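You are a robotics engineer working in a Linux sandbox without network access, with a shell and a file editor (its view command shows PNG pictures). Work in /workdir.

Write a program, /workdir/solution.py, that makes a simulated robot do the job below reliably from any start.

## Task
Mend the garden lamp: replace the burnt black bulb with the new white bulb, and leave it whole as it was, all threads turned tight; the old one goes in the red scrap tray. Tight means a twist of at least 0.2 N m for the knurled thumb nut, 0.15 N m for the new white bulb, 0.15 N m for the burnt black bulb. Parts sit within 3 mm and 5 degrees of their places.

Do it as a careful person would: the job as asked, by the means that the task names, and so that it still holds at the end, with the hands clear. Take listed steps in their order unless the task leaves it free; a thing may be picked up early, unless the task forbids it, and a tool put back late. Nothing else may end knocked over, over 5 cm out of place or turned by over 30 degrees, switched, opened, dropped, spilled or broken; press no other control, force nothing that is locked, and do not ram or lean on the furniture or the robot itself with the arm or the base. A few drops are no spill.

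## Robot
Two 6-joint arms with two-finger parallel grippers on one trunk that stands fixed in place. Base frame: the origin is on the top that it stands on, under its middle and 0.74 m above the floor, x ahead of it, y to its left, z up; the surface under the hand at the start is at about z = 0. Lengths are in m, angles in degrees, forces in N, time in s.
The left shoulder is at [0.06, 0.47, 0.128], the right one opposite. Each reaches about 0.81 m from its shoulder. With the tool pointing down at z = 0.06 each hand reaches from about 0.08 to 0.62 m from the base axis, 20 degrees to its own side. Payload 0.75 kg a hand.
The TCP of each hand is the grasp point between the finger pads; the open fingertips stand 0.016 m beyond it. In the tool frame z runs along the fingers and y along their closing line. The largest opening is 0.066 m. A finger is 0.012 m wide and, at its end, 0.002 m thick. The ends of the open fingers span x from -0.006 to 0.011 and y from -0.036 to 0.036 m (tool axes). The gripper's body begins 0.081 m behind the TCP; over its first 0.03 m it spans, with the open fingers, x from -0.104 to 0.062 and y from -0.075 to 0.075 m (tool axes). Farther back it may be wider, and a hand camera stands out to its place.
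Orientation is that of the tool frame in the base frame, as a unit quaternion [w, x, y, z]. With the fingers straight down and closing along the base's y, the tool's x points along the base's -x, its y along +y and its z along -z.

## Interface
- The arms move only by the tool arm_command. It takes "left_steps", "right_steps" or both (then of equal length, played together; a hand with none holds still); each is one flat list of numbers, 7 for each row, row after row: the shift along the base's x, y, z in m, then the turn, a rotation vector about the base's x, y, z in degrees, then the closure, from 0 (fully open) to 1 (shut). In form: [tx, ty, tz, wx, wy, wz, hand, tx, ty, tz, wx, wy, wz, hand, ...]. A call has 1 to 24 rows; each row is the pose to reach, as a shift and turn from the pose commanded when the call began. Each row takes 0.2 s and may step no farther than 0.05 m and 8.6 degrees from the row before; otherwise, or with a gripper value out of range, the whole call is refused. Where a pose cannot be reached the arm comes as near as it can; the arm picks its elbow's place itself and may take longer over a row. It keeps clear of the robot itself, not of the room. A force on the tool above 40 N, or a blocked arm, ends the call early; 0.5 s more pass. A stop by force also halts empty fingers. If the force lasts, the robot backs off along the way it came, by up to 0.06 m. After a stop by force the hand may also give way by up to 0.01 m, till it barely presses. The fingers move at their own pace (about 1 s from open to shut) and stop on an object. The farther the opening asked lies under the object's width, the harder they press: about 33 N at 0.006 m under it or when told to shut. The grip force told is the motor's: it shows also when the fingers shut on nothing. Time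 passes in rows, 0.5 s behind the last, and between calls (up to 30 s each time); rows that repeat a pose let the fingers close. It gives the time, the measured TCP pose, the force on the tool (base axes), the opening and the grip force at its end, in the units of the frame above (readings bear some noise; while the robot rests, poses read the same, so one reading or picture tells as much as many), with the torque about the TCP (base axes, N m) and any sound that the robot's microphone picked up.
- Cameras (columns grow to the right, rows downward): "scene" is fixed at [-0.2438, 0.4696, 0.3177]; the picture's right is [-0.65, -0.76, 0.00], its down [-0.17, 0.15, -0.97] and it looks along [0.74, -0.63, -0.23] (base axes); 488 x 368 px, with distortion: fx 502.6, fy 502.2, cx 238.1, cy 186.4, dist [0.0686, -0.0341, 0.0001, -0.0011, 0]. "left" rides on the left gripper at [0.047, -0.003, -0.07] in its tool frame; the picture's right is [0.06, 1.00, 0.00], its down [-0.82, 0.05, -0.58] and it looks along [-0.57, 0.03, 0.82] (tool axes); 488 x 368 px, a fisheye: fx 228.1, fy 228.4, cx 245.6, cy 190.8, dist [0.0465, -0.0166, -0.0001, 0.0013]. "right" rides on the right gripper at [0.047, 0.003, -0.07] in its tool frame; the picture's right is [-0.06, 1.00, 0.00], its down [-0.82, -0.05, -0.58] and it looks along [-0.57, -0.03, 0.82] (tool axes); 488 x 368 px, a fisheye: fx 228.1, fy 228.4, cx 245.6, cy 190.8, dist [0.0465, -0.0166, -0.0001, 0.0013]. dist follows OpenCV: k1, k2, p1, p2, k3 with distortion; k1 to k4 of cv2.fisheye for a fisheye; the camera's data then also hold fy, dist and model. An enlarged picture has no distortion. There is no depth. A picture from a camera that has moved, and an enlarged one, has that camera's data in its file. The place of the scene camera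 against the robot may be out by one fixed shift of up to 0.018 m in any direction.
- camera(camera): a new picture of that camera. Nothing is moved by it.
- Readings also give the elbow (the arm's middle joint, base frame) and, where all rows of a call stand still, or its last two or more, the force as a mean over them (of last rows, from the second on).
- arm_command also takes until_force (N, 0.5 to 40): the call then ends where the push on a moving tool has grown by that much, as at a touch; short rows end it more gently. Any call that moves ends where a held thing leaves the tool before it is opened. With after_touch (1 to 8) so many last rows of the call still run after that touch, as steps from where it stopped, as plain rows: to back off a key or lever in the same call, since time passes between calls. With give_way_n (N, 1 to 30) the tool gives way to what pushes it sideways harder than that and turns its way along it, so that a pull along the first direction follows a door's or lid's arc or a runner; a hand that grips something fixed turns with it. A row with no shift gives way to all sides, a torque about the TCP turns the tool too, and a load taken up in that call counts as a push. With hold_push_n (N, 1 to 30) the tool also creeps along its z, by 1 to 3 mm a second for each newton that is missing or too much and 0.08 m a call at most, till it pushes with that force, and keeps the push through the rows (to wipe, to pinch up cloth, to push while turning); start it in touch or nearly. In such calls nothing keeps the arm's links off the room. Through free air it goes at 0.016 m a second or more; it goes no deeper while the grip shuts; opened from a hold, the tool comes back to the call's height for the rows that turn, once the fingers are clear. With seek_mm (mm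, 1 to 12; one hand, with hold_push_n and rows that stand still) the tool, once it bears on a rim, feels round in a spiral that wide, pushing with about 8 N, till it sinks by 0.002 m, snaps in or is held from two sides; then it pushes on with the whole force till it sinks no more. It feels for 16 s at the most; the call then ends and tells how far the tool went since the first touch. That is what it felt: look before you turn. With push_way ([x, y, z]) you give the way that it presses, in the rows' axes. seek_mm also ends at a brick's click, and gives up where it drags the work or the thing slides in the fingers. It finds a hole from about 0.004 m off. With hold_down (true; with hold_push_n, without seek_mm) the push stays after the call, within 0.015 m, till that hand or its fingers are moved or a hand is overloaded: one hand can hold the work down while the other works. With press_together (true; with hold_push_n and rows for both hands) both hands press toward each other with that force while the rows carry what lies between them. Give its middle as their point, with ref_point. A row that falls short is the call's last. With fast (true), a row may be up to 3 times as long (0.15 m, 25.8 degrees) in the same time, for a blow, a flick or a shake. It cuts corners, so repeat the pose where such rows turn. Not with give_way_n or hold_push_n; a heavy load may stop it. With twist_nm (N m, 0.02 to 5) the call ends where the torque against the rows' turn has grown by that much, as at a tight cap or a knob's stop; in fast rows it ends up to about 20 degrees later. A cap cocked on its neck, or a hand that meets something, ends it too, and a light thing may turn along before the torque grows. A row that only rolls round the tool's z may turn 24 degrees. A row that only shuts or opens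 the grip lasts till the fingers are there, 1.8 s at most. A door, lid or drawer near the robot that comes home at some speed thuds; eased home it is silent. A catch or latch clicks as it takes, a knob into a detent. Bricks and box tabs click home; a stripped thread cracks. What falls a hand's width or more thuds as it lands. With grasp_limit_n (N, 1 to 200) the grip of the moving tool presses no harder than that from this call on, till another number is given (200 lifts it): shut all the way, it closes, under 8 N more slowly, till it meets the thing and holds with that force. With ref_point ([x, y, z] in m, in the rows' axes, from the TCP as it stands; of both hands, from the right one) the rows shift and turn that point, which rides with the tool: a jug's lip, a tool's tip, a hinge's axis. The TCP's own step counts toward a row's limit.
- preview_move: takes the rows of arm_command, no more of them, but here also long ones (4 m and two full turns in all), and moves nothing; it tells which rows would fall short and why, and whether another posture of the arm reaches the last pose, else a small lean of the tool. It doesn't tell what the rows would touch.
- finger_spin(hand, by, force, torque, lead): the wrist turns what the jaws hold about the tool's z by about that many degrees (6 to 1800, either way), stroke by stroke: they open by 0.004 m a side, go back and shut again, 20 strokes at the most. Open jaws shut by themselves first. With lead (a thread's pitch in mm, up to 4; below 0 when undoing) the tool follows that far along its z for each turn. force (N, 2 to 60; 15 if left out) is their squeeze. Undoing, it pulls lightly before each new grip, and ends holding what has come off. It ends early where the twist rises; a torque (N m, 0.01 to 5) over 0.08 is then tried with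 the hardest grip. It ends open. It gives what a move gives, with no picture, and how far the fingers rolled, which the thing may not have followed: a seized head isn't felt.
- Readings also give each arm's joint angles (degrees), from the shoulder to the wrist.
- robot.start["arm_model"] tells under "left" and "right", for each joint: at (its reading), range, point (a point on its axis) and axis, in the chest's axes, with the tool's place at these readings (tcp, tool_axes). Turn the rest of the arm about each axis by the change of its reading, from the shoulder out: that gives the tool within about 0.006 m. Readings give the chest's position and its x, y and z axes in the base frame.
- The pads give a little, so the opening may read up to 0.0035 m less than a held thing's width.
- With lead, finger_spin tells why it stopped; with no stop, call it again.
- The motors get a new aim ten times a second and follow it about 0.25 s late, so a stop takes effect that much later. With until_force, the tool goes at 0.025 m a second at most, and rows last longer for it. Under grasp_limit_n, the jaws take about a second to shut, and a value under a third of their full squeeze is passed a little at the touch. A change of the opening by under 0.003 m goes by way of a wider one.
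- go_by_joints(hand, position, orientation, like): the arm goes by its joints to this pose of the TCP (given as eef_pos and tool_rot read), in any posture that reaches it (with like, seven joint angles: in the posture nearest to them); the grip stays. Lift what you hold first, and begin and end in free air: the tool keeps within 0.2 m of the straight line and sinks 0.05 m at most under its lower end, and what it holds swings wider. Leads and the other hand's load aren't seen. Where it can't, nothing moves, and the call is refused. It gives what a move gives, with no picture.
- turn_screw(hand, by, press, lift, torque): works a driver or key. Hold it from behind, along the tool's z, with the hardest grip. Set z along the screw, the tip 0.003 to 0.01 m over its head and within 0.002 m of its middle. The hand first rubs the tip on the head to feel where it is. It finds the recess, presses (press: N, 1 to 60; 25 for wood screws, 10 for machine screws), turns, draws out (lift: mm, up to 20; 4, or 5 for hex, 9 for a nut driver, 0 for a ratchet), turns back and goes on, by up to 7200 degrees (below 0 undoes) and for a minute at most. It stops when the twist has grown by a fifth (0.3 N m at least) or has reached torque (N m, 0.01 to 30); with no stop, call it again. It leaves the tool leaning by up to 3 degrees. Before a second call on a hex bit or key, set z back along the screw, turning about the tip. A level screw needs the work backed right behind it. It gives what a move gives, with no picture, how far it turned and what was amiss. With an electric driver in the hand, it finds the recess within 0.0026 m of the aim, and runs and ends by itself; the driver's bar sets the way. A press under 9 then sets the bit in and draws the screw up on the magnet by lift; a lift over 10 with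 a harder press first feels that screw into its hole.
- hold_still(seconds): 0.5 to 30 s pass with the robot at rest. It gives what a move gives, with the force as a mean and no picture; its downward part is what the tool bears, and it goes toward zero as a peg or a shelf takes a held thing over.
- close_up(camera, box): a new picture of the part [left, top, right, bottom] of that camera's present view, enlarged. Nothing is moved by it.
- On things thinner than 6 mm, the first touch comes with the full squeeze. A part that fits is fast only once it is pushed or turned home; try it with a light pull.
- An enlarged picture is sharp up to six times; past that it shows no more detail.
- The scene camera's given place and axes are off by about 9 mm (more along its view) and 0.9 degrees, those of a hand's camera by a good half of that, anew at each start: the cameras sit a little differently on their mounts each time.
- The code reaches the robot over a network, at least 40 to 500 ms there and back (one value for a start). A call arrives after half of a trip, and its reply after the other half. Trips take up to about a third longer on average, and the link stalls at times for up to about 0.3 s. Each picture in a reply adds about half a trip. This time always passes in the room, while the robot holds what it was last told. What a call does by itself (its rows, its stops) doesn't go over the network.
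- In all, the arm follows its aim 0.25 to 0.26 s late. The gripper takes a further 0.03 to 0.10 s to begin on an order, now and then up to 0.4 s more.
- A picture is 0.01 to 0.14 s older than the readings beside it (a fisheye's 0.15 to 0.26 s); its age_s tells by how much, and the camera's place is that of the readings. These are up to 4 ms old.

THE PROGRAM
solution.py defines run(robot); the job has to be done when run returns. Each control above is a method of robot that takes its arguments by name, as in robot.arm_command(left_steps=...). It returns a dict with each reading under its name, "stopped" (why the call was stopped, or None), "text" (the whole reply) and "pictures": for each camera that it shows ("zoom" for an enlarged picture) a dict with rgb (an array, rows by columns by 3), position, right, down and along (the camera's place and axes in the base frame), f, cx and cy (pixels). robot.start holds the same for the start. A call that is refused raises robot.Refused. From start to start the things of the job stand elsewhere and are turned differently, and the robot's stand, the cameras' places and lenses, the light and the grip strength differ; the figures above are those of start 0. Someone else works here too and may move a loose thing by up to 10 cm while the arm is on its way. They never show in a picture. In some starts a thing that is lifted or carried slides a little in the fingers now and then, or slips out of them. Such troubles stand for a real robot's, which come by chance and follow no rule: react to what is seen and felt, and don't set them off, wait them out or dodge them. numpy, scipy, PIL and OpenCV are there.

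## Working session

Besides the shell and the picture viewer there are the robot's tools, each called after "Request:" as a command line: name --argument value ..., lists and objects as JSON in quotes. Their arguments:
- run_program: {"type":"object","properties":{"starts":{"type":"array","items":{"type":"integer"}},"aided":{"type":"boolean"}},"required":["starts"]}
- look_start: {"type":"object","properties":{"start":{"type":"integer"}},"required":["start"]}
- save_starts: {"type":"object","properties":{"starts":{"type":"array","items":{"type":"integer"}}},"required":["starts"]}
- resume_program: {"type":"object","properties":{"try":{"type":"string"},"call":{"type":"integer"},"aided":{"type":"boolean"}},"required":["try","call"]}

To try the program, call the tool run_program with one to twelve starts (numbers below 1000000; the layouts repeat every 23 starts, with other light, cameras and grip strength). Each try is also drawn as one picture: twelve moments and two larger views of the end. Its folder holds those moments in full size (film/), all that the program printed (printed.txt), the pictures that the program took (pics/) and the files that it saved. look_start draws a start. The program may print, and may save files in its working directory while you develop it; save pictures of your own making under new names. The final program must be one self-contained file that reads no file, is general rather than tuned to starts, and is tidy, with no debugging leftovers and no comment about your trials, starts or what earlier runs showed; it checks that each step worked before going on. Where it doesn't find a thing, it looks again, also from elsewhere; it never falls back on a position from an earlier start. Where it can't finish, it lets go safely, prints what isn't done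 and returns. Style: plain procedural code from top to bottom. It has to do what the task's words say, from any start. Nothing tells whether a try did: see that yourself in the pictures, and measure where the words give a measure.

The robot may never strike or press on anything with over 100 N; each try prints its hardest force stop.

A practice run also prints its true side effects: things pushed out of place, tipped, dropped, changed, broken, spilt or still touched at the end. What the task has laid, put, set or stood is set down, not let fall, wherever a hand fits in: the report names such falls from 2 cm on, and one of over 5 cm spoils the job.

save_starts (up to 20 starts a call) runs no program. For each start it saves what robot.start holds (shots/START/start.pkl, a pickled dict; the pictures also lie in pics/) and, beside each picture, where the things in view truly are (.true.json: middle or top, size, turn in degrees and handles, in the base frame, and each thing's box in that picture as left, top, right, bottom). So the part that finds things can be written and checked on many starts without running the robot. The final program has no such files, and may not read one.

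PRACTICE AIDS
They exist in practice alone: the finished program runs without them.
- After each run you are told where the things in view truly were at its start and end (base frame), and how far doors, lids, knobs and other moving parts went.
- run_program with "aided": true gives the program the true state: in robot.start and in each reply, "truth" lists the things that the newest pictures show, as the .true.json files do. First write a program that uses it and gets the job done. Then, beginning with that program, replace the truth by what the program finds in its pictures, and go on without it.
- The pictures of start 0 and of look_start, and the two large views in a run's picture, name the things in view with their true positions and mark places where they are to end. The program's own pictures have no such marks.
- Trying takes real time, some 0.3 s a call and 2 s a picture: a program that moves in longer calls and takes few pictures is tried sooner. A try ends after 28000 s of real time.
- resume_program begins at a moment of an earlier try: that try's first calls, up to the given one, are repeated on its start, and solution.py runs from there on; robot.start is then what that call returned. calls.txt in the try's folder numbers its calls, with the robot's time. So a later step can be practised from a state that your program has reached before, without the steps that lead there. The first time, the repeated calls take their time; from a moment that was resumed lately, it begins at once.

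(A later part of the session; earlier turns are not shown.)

```bash
cd /workdir; for d in runs/027_*; do echo "=== $d"; cat $d/printed.txt | cut -c1-230; done
```

```text
=== runs/027_start1
== saved survey call 45 t 76.0 real 128
nut b right [-19.  28.] [-0.6  0.4 -1.7]
  curve 0:0.01 7:-0.10 15:-0.08 23:-0.03 31:-0.04 38:-0.03 46:0.00 sq 32.3 then (46, 41) F [0.9, 0.8, 3.0]
  curve 47:-0.03 55:-0.02 63:-0.02 71:-0.00 78:-0.04 87:-0.00 94:-0.03 sq 28.4 then (96, 41) F [0.1, -1.0, 2.3]
  variant A turn 174 of 188 t 5.7 real 15.1
  variant B turn 105 of 188 t 8.4 real 22.8
C refused row 1 steps farther than a row can; nothing moved
D refused row 1 steps farther than a row can; nothing moved
  variant E turn 93 of 188 t 4.1 real 10.5
   unscrew nut b 0.0038 [-0.2 -0.7 -3.3] 0.0332 #100 t163
   unscrew nut b -0.0005 [-1.5  0.3 -9.5] 0.0332 #113 t217
   risen 0.0 0.0061 #140 t262
== saved up call 142 t 264.6 real 489
   put_on nut b True [ 0.6 -0.4 27.5] [ 0.  -0.4  0.1] #145 t267
   put_on nut b True [-1.4  0.3  6.5] [ 0.1  0.1 -0.2] #151 t275
   put_on nut b True [-2.3 -1.   6. ] [-0.2  0.5  0.2] #156 t282
   put_on nut b True [-0.9 -0.5  6.3] [ 0.2  0.1 -0.3] #162 t289
   put_on nut b True [-0.3  0.3  0.8] [ 0.2 -0.2 -0.2] #167 t295
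on (-82, 46)
== saved on call 168 t 297.3 real 547
  run 173 (105, 46)  run 167 (-62, 46)  run 167 (131, 45)  run 168 (-37, 45)  run 173 (150, 44)  run 170 (-20, 44)  run 172 (168, 43)  run 171 (-3, 43)  run 172 (-175, 42)  run 169 (16, 42)  run 169 (-153, 41)  run 143 (64, 41)  r
== saved stalled call 240 t 443.9 real 847
[ 0.2  1.1 -0.2]
  curve -125:-0.01 -130:0.22 -138:0.22 -141:0.17 -142:0.22 -148:0.25 -155:0.27 sq 30.6 then (-155, 40) F [1.7, 2.8, 4.8]
  curve -155:-0.05 -155:0.13 -155:0.29 -161:0.30 -168:0.44 -175:0.36 178:0.47 sq 30.5 then (178, 40) F [0.6, 4.0, 5.7]
  curve 178:-0.04 178:0.06 177:0.40 171:0.46 163:0.50 156:0.57 150:0.62 sq 31.2 then (150, 40) F [-0.3, -0.4, 5.2]
  curve 150:-0.02 150:-0.21 152:-0.37 160:-0.47 168:-0.42 176:-0.34 -177:-0.33 sq 31.1 then (-176, 40) F [-3.0, -2.8, 1.6]
  curve -176:0.07 -176:-0.21 -175:-0.30 -167:-0.28 -160:-0.27 -152:-0.32 -144:-0.19 sq 30.4 then (-143, 40) F [-1.8, -3.4, 1.9]
  curve -143:0.02 -137:-0.22 -129:-0.29 -121:-0.21 -114:-0.25 -106:-0.13 -98:-0.18 sq 33.1 then (-98, 40) F [-1.5, -0.5, 0.4]
== saved end call 303 t 520.8 real 1029
=== runs/027_start2
== saved survey call 57 t 104.9 real 165
nut b left [-36.  11.] [-0.7 -0.6 -0.8]
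   #76 arm_command: stopped in row 3 (left hand): the held thing left the tool; the commanded pose is now the measured one STOP stopped in row 3 (left hand): the held t
   #77 arm_command: left hand out of reach, approached as far as the arm can: row 4 (row 4: joint 6 at its end (1 is at the shoulder); short by 0.001 m and 20.0 degrees) 
   #78 arm_command: left hand out of reach, approached as far as the arm can: row 1 (row 1: joint 6 at its end (1 is at the shoulder); short by 0.001 m and 22.0 degrees) 
   #79 arm_command: left hand out of reach, approached as far as the arm can: row 1 (row 1: joint 6 at its end (1 is at the shoulder); short by 0.001 m and 21.0 degrees) 
   #80 arm_command: left hand out of reach, approached as far as the arm can: row 1 (row 1: joint 6 at its end (1 is at the shoulder); short by 0.001 m and 23.0 degrees) 
  curve 0:0.07 -27:0.22 -27:-0.86 -26:0.04 -26:-0.01 -26:0.01 -26:0.02 sq 0.0 then (-26, 40) F [-1.0, 4.5, -0.1]
   #82 arm_command: left hand out of reach, approached as far as the arm can: row 1 (row 1: joint 6 at its end (1 is at the shoulder); short by 0.001 m and 23.0 degrees) 
   #84 arm_command: left hand out of reach, approached as far as the arm can: row 1 (row 1: joint 6 at its end (1 is at the shoulder); short by 0.001 m and 22.0 degrees) 
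   #85 arm_command: left hand out of reach, approached as far as the arm can: row 1 (row 1: joint 6 at its end (1 is at the shoulder); short by 0.001 m and 21.0 degrees) 
   #86 arm_command: left hand out of reach, approached as far as the arm can: row 1 (row 1: joint 6 at its end (1 is at the shoulder); short by 0.001 m and 23.0 degrees) 
   #87 arm_command: left hand out of reach, approached as far as the arm can: row 1 (row 1: joint 6 at its end (1 is at the shoulder); short by 0.001 m and 22.0 degrees) 
   #88 arm_command: left hand out of reach, approached as far as the arm can: row 1 (row 1: joint 6 at its end (1 is at the shoulder); short by 0.001 m and 21.0 degrees) 
   #89 arm_command: left hand out of reach, approached as far as the arm can: row 1 (row 1: joint 6 at its end (1 is at the shoulder); short by 0.001 m and 23.0 degrees) 
  curve -26:0.01 -26:-0.00 -26:0.02 -26:0.00 -26:0.01 -26:0.01 -26:0.01 sq 0.1 then (-26, 40) F [-2.1, 5.8, 0.8]
   #91 arm_command: left hand out of reach, approached as far as the arm can: row 1 (row 1: joint 6 at its end (1 is at the shoulder); short by 0.001 m and 23.0 degrees) 
A refused row 1 steps farther than a row can; nothing moved
   #92 arm_command: left hand out of reach, approached as far as the arm can: row 1 (row 1: joint 6 at its end (1 is at the shoulder); short by 0.001 m and 23.0 degrees) 
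B refused row 1 steps farther than a row can; nothing moved
   #93 arm_command: left hand out of reach, approached as far as the arm can: row 1 (row 1: joint 6 at its end (1 is at the shoulder); short by 0.001 m and 23.0 degrees) 
C refused row 1 steps farther than a row can; nothing moved
   #94 arm_command: left hand out of reach, approached as far as the arm can: row 1 (row 1: joint 6 at its end (1 is at the shoulder); short by 0.001 m and 23.0 degrees) 
D refused row 1 steps farther than a row can; nothing moved
   #95 arm_command: left hand out of reach, approached as far as the arm can: row 1 (row 1: joint 6 at its end (1 is at the shoulder); short by 0.001 m and 23.0 degrees) 
E refused row 1 steps farther than a row can; nothing moved
   #96 arm_command: left hand out of reach, approached as far as the arm can: row 1 (row 1: joint 6 at its end (1 is at the shoulder); short by 0.001 m and 23.0 degrees) 
Traceback (most recent call last):
  File "solution.py", line 1560, in run
    unscrew(job,n); arm=pick(job,n)
    ~~~~~~~^^^^^^^
  File "solution.py", line 1359, in unscrew
    arm = reach_for(job, name, lambda: turning_grip(job, name))
  File "solution.py", line 1232, in reach_for
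    travel(job, arm, reachable(arm, at_height(aim(), max(HIGH, aim(over + 0.015)[2, 3]))))
    ~~~~~~^^^^^^^^^^^^^^^^^^^^^^^^^^^^^^^^^^^^^^^^^^^^^^^^^^^^^^^^^^^^^^^^^^^^^^^^^^^^^^^^
  File "solution.py", line 909, in travel
    raise Trouble('the %s arm finds no clear way' % arm['hand'])
<run_path>.Trouble: the left arm finds no clear way
=== runs/027_start3
== saved survey call 50 t 84.0 real 135
nut b right [26. 73.] [-0.7  0.7 -1.7]
  curve 0:0.13 7:-0.09 15:-0.08 22:-0.12 30:-0.12 38:-0.08 46:-0.11 sq 32.3 then (46, 41) F [0.2, 0.7, 2.6]
  curve 46:0.01 53:-0.09 61:-0.07 69:0.00 77:-0.14 85:-0.06 93:-0.09 sq 28.2 then (93, 41) F [-2.7, -3.7, 2.3]
  variant A turn 167 of 188 t 5.7 real 13.5
  variant B turn 112 of 188 t 9.1 real 26.2
C refused row 1 steps farther than a row can; nothing moved
D refused row 1 steps farther than a row can; nothing moved
  variant E turn 85 of 188 t 4.0 real 10.0
   unscrew nut b 0.0041 [-0.8  0.6 -2.4] 0.0328 #104 t170
   unscrew nut b 0.0002 [-1.1 -0.6 -7.5] 0.0332 #118 t226
   risen 0.0002 0.0096 #139 t265
== saved up call 141 t 267.1 real 501
   put_on nut b True [ 0.8  1.7 25.8] [-0.2  0.1 -1. ] #144 t270
   put_on nut b True [0.1 0.1 9. ] [-0.3  0.1  0.2] #149 t276
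   put_on nut b True [-0.4  0.   0.1] [-0.1 -0.   0.4] #157 t286
on (106, 46)
== saved on call 158 t 287.8 real 543
  run 120 (-14, 46)  run 161 (-175, 46)  run 164 (21, 45)  run 163 (-142, 45)  run 135 (83, 44)  run 162 (-79, 44)  run 143 (138, 44)  run 160 (-22, 43)  run 138 (-160, 43)  run 172 (28, 42)  run 168 (-140, 42)  run 167 (53, 41)  
== saved stalled call 230 t 435.1 real 847
[-1.2  0.4  1.6]
  curve 88:0.01 82:0.20 75:0.21 70:0.18 67:0.27 60:0.26 53:0.30 sq 30.3 then (53, 40) F [0.0, 1.1, -0.1]
  curve 53:-0.02 47:0.31 40:0.28 40:0.14 40:0.27 33:0.29 26:0.30 sq 30.3 then (26, 40) F [-0.7, -2.4, -0.2]
  curve 26:0.02 26:0.18 26:0.30 19:0.32 12:0.39 5:0.35 -1:0.39 sq 30.1 then (-2, 40) F [0.7, 0.2, 0.6]
  curve -2:0.03 -2:0.09 -2:0.44 -8:0.44 -12:0.50 -13:0.37 -14:0.33 sq 30.3 then (-14, 40) F [-1.7, -0.2, 1.2]
  curve -14:0.06 -14:0.29 -14:0.24 -14:0.23 -15:0.46 -16:0.39 -17:0.34 sq 31.0 then (-17, 40) F [-1.2, -0.2, 0.4]
  curve -17:-0.04 -17:-0.37 -16:-0.26 -16:-0.23 -12:-0.41 -5:-0.41 3:-0.37 sq 30.9 then (4, 40) F [-0.4, 3.0, 3.7]
  curve 4:0.03 4:-0.17 4:-0.32 11:-0.34 19:-0.33 27:-0.37 34:-0.34 sq 30.3 then (35, 40) F [-0.8, 0.7, 3.3]
  curve 35:0.05 40:-0.29 47:-0.29 55:-0.21 63:-0.25 71:-0.17 79:-0.24 sq 31.7 then (79, 40) F [-1.9, -3.2, -0.8]
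== saved end call 305 t 524.6 real 1072
=== runs/027_start4
== saved survey call 50 t 88.6 real 144
nut b left [-26.  21.] [-0.8 -0.1 -1.5]
   #69 arm_command: stopped in row 3 (left hand): the held thing left the tool; the commanded pose is now the measured one STOP stopped in row 3 (left hand): the held t
   #70 arm_command: left hand out of reach, approached as far as the arm can: row 4 (row 4: joint 6 at its end (1 is at the shoulder); short by 0.002 m and 11.0 degrees) 
   #71 arm_command: left hand out of reach, approached as far as the arm can: row 1 (row 1: joint 6 at its end (1 is at the shoulder); short by 0.001 m and 23.0 degrees) 
   #72 arm_command: left hand out of reach, approached as far as the arm can: row 1 (row 1: joint 6 at its end (1 is at the shoulder); short by 0.001 m and 22.0 degrees) 
   #73 arm_command: left hand out of reach, approached as far as the arm can: row 1 (row 1: joint 6 at its end (1 is at the shoulder); short by 0.001 m and 21.0 degrees) 
  curve 0:0.02 -26:0.40 -26:-0.02 -26:-0.01 -26:-0.01 -26:0.03 -26:0.02 sq 0.0 then (-26, 40) F [-9.0, 17.6, -2.3]
   #75 arm_command: left hand out of reach, approached as far as the arm can: row 1 (row 1: joint 6 at its end (1 is at the shoulder); short by 0.001 m and 22.0 degrees) 
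   #77 arm_command: left hand out of reach, approached as far as the arm can: row 1 (row 1: joint 6 at its end (1 is at the shoulder); short by 0.001 m and 23.0 degrees) 
   #78 arm_command: left hand out of reach, approached as far as the arm can: row 1 (row 1: joint 6 at its end (1 is at the shoulder); short by 0.001 m and 22.0 degrees) 
   #79 arm_command: left hand out of reach, approached as far as the arm can: row 1 (row 1: joint 6 at its end (1 is at the shoulder); short by 0.001 m and 21.0 degrees) 
   #80 arm_command: left hand out of reach, approached as far as the arm can: row 1 (row 1: joint 6 at its end (1 is at the shoulder); short by 0.001 m and 23.0 degrees) 
   #81 arm_command: left hand out of reach, approached as far as the arm can: row 1 (row 1: joint 6 at its end (1 is at the shoulder); short by 0.001 m and 22.0 degrees) 
   #82 arm_command: left hand out of reach, approached as far as the arm can: row 1 (row 1: joint 6 at its end (1 is at the shoulder); short by 0.001 m and 21.0 degrees) 
  curve -26:-0.02 -26:-0.05 -26:0.03 -26:0.03 -26:0.01 -26:-0.04 -26:-0.03 sq 0.1 then (-26, 40) F [-1.0, 4.0, 1.3]
   #84 arm_command: left hand out of reach, approached as far as the arm can: row 1 (row 1: joint 6 at its end (1 is at the shoulder); short by 0.001 m and 22.0 degrees) 
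A refused row 1 steps farther than a row can; nothing moved
   #85 arm_command: left hand out of reach, approached as far as the arm can: row 1 (row 1: joint 6 at its end (1 is at the shoulder); short by 0.001 m and 22.0 degrees) 
B refused row 1 steps farther than a row can; nothing moved
   #86 arm_command: left hand out of reach, approached as far as the arm can: row 1 (row 1: joint 6 at its end (1 is at the shoulder); short by 0.001 m and 22.0 degrees) 
C refused row 1 steps farther than a row can; nothing moved
   #87 arm_command: left hand out of reach, approached as far as the arm can: row 1 (row 1: joint 6 at its end (1 is at the shoulder); short by 0.001 m and 22.0 degrees) 
D refused row 1 steps farther than a row can; nothing moved
   #88 arm_command: left hand out of reach, approached as far as the arm can: row 1 (row 1: joint 6 at its end (1 is at the shoulder); short by 0.001 m and 22.0 degrees) 
E refused row 1 steps farther than a row can; nothing moved
   #89 arm_command: left hand out of reach, approached as far as the arm can: row 1 (row 1: joint 6 at its end (1 is at the shoulder); short by 0.001 m and 22.0 degrees) 
Traceback (most recent call last):
  File "solution.py", line 1560, in run
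    unscrew(job,n); arm=pick(job,n)
    ~~~~~~~^^^^^^^
  File "solution.py", line 1359, in unscrew
    arm = reach_for(job, name, lambda: turning_grip(job, name))
  File "solution.py", line 1232, in reach_for
    travel(job, arm, reachable(arm, at_height(aim(), max(HIGH, aim(over + 0.015)[2, 3]))))
    ~~~~~~^^^^^^^^^^^^^^^^^^^^^^^^^^^^^^^^^^^^^^^^^^^^^^^^^^^^^^^^^^^^^^^^^^^^^^^^^^^^^^^^
  File "solution.py", line 909, in travel
    raise Trouble('the %s arm finds no clear way' % arm['hand'])
<run_path>.Trouble: the left arm finds no clear way
=== runs/027_start5
== saved survey call 49 t 83.0 real 138
nut b left [-46.   1.] [-0.7 -0.  -0.6]
   #68 arm_command: stopped in row 3 (left hand): the held thing left the tool; the commanded pose is now the measured one STOP stopped in row 3 (left hand): the held t
   #69 arm_command: left hand out of reach, approached as far as the arm can: row 3 (row 3: joint 6 at its end (1 is at the shoulder); short by 0.002 m and 5.0 degrees) 
   #70 arm_command: left hand out of reach, approached as far as the arm can: row 1 (row 1: joint 6 at its end (1 is at the shoulder); short by 0.001 m and 20.0 degrees) 
   #71 arm_command: left hand out of reach, approached as far as the arm can: row 1 (row 1: joint 6 at its end (1 is at the shoulder); short by 0.001 m and 23.0 degrees) 
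   #72 arm_command: left hand out of reach, approached as far as the arm can: row 1 (row 1: joint 6 at its end (1 is at the shoulder); short by 0.001 m and 21.0 degrees) 
  curve 0:0.02 -27:0.24 -29:0.06 -29:0.01 -29:0.06 -29:0.09 -29:0.01 sq 0.0 then (-29, 40) F [-0.9, 2.3, 0.9]
   #74 arm_command: left hand out of reach, approached as far as the arm can: row 1 (row 1: joint 6 at its end (1 is at the shoulder); short by 0.001 m and 22.0 degrees) 
   #76 arm_command: left hand out of reach, approached as far as the arm can: row 1 (row 1: joint 6 at its end (1 is at the shoulder); short by 0.001 m and 21.0 degrees) 
   #77 arm_command: left hand out of reach, approached as far as the arm can: row 1 (row 1: joint 6 at its end (1 is at the shoulder); short by 0.001 m and 23.0 degrees) 
   #78 arm_command: left hand out of reach, approached as far as the arm can: row 1 (row 1: joint 6 at its end (1 is at the shoulder); short by 0.001 m and 22.0 degrees) 
   #79 arm_command: left hand out of reach, approached as far as the arm can: row 1 (row 1: joint 6 at its end (1 is at the shoulder); short by 0.001 m and 20.0 degrees) 
   #80 arm_command: left hand out of reach, approached as far as the arm can: row 1 (row 1: joint 6 at its end (1 is at the shoulder); short by 0.001 m and 23.0 degrees) 
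   #81 arm_command: left hand out of reach, approached as far as the arm can: row 1 (row 1: joint 6 at its end (1 is at the shoulder); short by 0.002 m and 21.0 degrees) 
  curve -29:0.07 -29:0.02 -29:0.04 -29:0.04 -29:0.03 -29:0.07 -29:0.08 sq 0.1 then (-29, 40) F [-4.7, 7.6, -1.1]
   #83 arm_command: left hand out of reach, approached as far as the arm can: row 1 (row 1: joint 6 at its end (1 is at the shoulder); short by 0.001 m and 22.0 degrees) 
A refused row 1 steps farther than a row can; nothing moved
   #84 arm_command: left hand out of reach, approached as far as the arm can: row 1 (row 1: joint 6 at its end (1 is at the shoulder); short by 0.001 m and 22.0 degrees) 
B refused row 1 steps farther than a row can; nothing moved
   #85 arm_command: left hand out of reach, approached as far as the arm can: row 1 (row 1: joint 6 at its end (1 is at the shoulder); short by 0.001 m and 22.0 degrees) 
C refused row 1 steps farther than a row can; nothing moved
   #86 arm_command: left hand out of reach, approached as far as the arm can: row 1 (row 1: joint 6 at its end (1 is at the shoulder); short by 0.001 m and 22.0 degrees) 
D refused row 1 steps farther than a row can; nothing moved
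   #87 arm_command: left hand out of reach, approached as far as the arm can: row 1 (row 1: joint 6 at its end (1 is at the shoulder); short by 0.001 m and 22.0 degrees) 
E refused row 1 steps farther than a row can; nothing moved
   #88 arm_command: left hand out of reach, approached as far as the arm can: row 1 (row 1: joint 6 at its end (1 is at the shoulder); short by 0.001 m and 22.0 degrees) 
Traceback (most recent call last):
  File "solution.py", line 1560, in run
    unscrew(job,n); arm=pick(job,n)
    ~~~~~~~^^^^^^^
  File "solution.py", line 1359, in unscrew
    arm = reach_for(job, name, lambda: turning_grip(job, name))
  File "solution.py", line 1232, in reach_for
    travel(job, arm, reachable(arm, at_height(aim(), max(HIGH, aim(over + 0.015)[2, 3]))))
    ~~~~~~^^^^^^^^^^^^^^^^^^^^^^^^^^^^^^^^^^^^^^^^^^^^^^^^^^^^^^^^^^^^^^^^^^^^^^^^^^^^^^^^
  File "solution.py", line 909, in travel
    raise Trouble('the %s arm finds no clear way' % arm['hand'])
<run_path>.Trouble: the left arm finds no clear way
=== runs/027_start6
== saved survey call 50 t 80.7 real 134
nut a right [-72. -25.] [-0.4 -0.1 -0.2]
  curve 0:0.01 6:-0.13 14:-0.02 22:-0.13 29:-0.12 37:-0.10 45:-0.08 sq 31.9 then (45, 41) F [-0.7, -0.9, 5.9]
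  curve 45:0.04 52:-0.08 60:-0.07 68:-0.07 76:-0.05 84:-0.11 91:-0.09 sq 31.6 then (92, 41) F [-1.5, -0.8, 4.0]
  variant A turn 168 of 188 t 5.6 real 13.9
  variant B turn 134 of 188 t 9.1 real 27.0
C refused row 1 steps farther than a row can; nothing moved
D refused row 1 steps farther than a row can; nothing moved
  variant E turn 99 of 188 t 3.9 real 10.9
   unscrew nut a 0.0036 [ 0.8  0.4 -1.3] 0.0328 #105 t164
   unscrew nut a -0.0003 [-0.   0.3 -6.6] 0.0331 #118 t217
   risen 0.0002 0.0078 #136 t249
== saved up call 138 t 251.2 real 472
   put_on nut a True [-0.6 -0.3 27.6] [-0.   0.   0.2] #141 t254
   put_on nut a True [-0.  -1.   9.3] [-0.3 -0.1 -0.1] #146 t260
   put_on nut a True [ 0.3 -0.5  0.5] [ 0.   0.1 -0.3] #152 t266
on (-138, 46)
== saved on call 153 t 268.2 real 507
  run 178 (44, 46)  run 169 (-125, 46)  run 171 (64, 45)  run 171 (-107, 45)  run 170 (83, 44)  run 171 (-88, 44)  run 138 (134, 43)  run 173 (-39, 43)  run 166 (155, 42)  run 172 (-17, 42)  run 168 (175, 41)  run 120 (55, 41)  ru
== saved stalled call 224 t 411.3 real 794
[-0.2  0.5  2.5]
  curve 155:-0.04 153:0.33 146:0.36 139:0.40 131:0.43 124:0.41 117:0.43 sq 31.2 then (117, 40) F [-1.3, -2.7, -0.5]
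  curve 117:-0.01 117:0.09 117:0.39 111:0.43 105:0.45 98:0.45 96:0.42 sq 31.9 then (96, 40) F [-0.2, -3.2, 5.3]
  curve 96:-0.04 96:0.50 92:0.54 91:0.39 91:0.38 91:0.48 89:0.16 sq 27.3 then (89, 40) F [-2.8, -5.8, 7.7]
  curve 89:0.02 89:0.21 89:0.43 88:0.40 88:0.28 88:0.44 87:0.46 sq 28.1 then (87, 40) F [-3.8, -6.6, 11.0]
  curve 87:-0.01 87:0.13 87:0.30 87:0.44 86:0.19 86:0.39 86:0.58 sq 26.6 then (86, 40) F [-2.6, -6.2, 8.4]
  curve 86:-0.02 86:-0.40 89:-0.38 97:-0.39 104:-0.39 112:-0.35 120:-0.42 sq 31.5 then (120, 40) F [-0.9, -0.4, 0.1]
  curve 120:0.02 120:-0.19 123:-0.41 131:-0.38 139:-0.30 146:-0.24 154:-0.22 sq 30.5 then (155, 40) F [-5.3, -4.5, 0.4]
  curve 155:-0.01 161:-0.17 168:-0.19 176:-0.18 -176:-0.12 -169:-0.13 -161:-0.23 sq 32.2 then (-161, 40) F [-0.7, 0.7, 4.8]
== saved end call 299 t 494.9 real 1003
```

```bash
cd /workdir
python3 - <<'E'
import pickle,numpy as np
s=pickle.load(open('/workdir/shots/0/start.pkl','rb'))
for h in ('left','right'):
    m=s['arm_model'][h]; print(h,m['axis'],m['tool_axes'][2],m['range'],m['at'])
E
grep -n "joint angles\|like\[" src/*.py
```

```text
left [[0.0, 0.0, -1.0], [0.8908, 0.4543, 0.0], [0.0, 0.0, 0.0], [0.8908, 0.4543, 0.0], [-0.4024, 0.7891, -0.464], [0.8912, 0.4536, -0.0015], [0.0092, -0.0147, 0.9999]] [-0.0084, 0.0147, -0.9999] [[-175.0, 175.0], [-104.0, 70.0], [0.0, 0.0], [2.0, 178.0], [-175.0, 175.0], [-105.0, 126.0], [-175.0, 175.0]] [62.98, 39.88, 0.0, 22.47, 0.1, 118.64, 62.67]
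right [[0.0, 0.0, 1.0], [-0.7556, 0.655, 0.0], [0.0, 0.0, 0.0], [-0.7556, 0.655, 0.0], [0.6216, 0.7171, 0.3152], [-0.7552, 0.6555, -0.0019], [-0.0075, -0.0116, -0.9999]] [-0.0067, -0.0116, -0.9999] [[-175.0, 175.0], [-104.0, 70.0], [0.0, 0.0], [2.0, 178.0], [-175.0, 175.0], [-105.0, 126.0], [-175.0, 175.0]] [49.08, -1.13, 0.0, 72.76, -0.12, 109.16, 49.19]
src/e_kin.py:12:    """Tool pose at these joint angles, and its twist (shift, turn) for one degree of each joint."""
src/f_move.py:25:    """Notes the pose that the arm is commanded to, and the joint angles for it."""
src/f_move.py:33:            arm['q'] = np.array(reply[hand + '_joint angles'])[arm['joints']]
src/f_move.py:63:    like[arm['joints']] = q
src/f_move.py:71:    """Plays a path of joint angles, leading each joint by its play. Tells whether it ran to the end."""
src/f_move.py:95:    """Tool poses, one a row, on the straight line from A to B, each with joint angles near those for it."""
```

```bash
cd /workdir && wc -l src/* && cat build.sh
```

```text
   92 src/a_geom.py
   60 src/b_mesh.py
   94 src/c_parts.py
  154 src/d_fit.py
   98 src/e_kin.py
  169 src/f_move.py
  156 src/g_look.py
  102 src/h_way.py
  112 src/i_find.py
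  292 src/j_hand.py
  136 src/k_job.py
 1465 total
#!/bin/bash
# build.sh exp.py [state.pkl]
cd /workdir; cat src/[a-y]_*.py devrun.py > solution.py
if [ -n "$2" ]; then echo "BLOB='$(base64 -w0 $2)'" >> solution.py; else echo "BLOB=None" >> solution.py; fi
cat $1 >> solution.py; python3 -m py_compile solution.py
```

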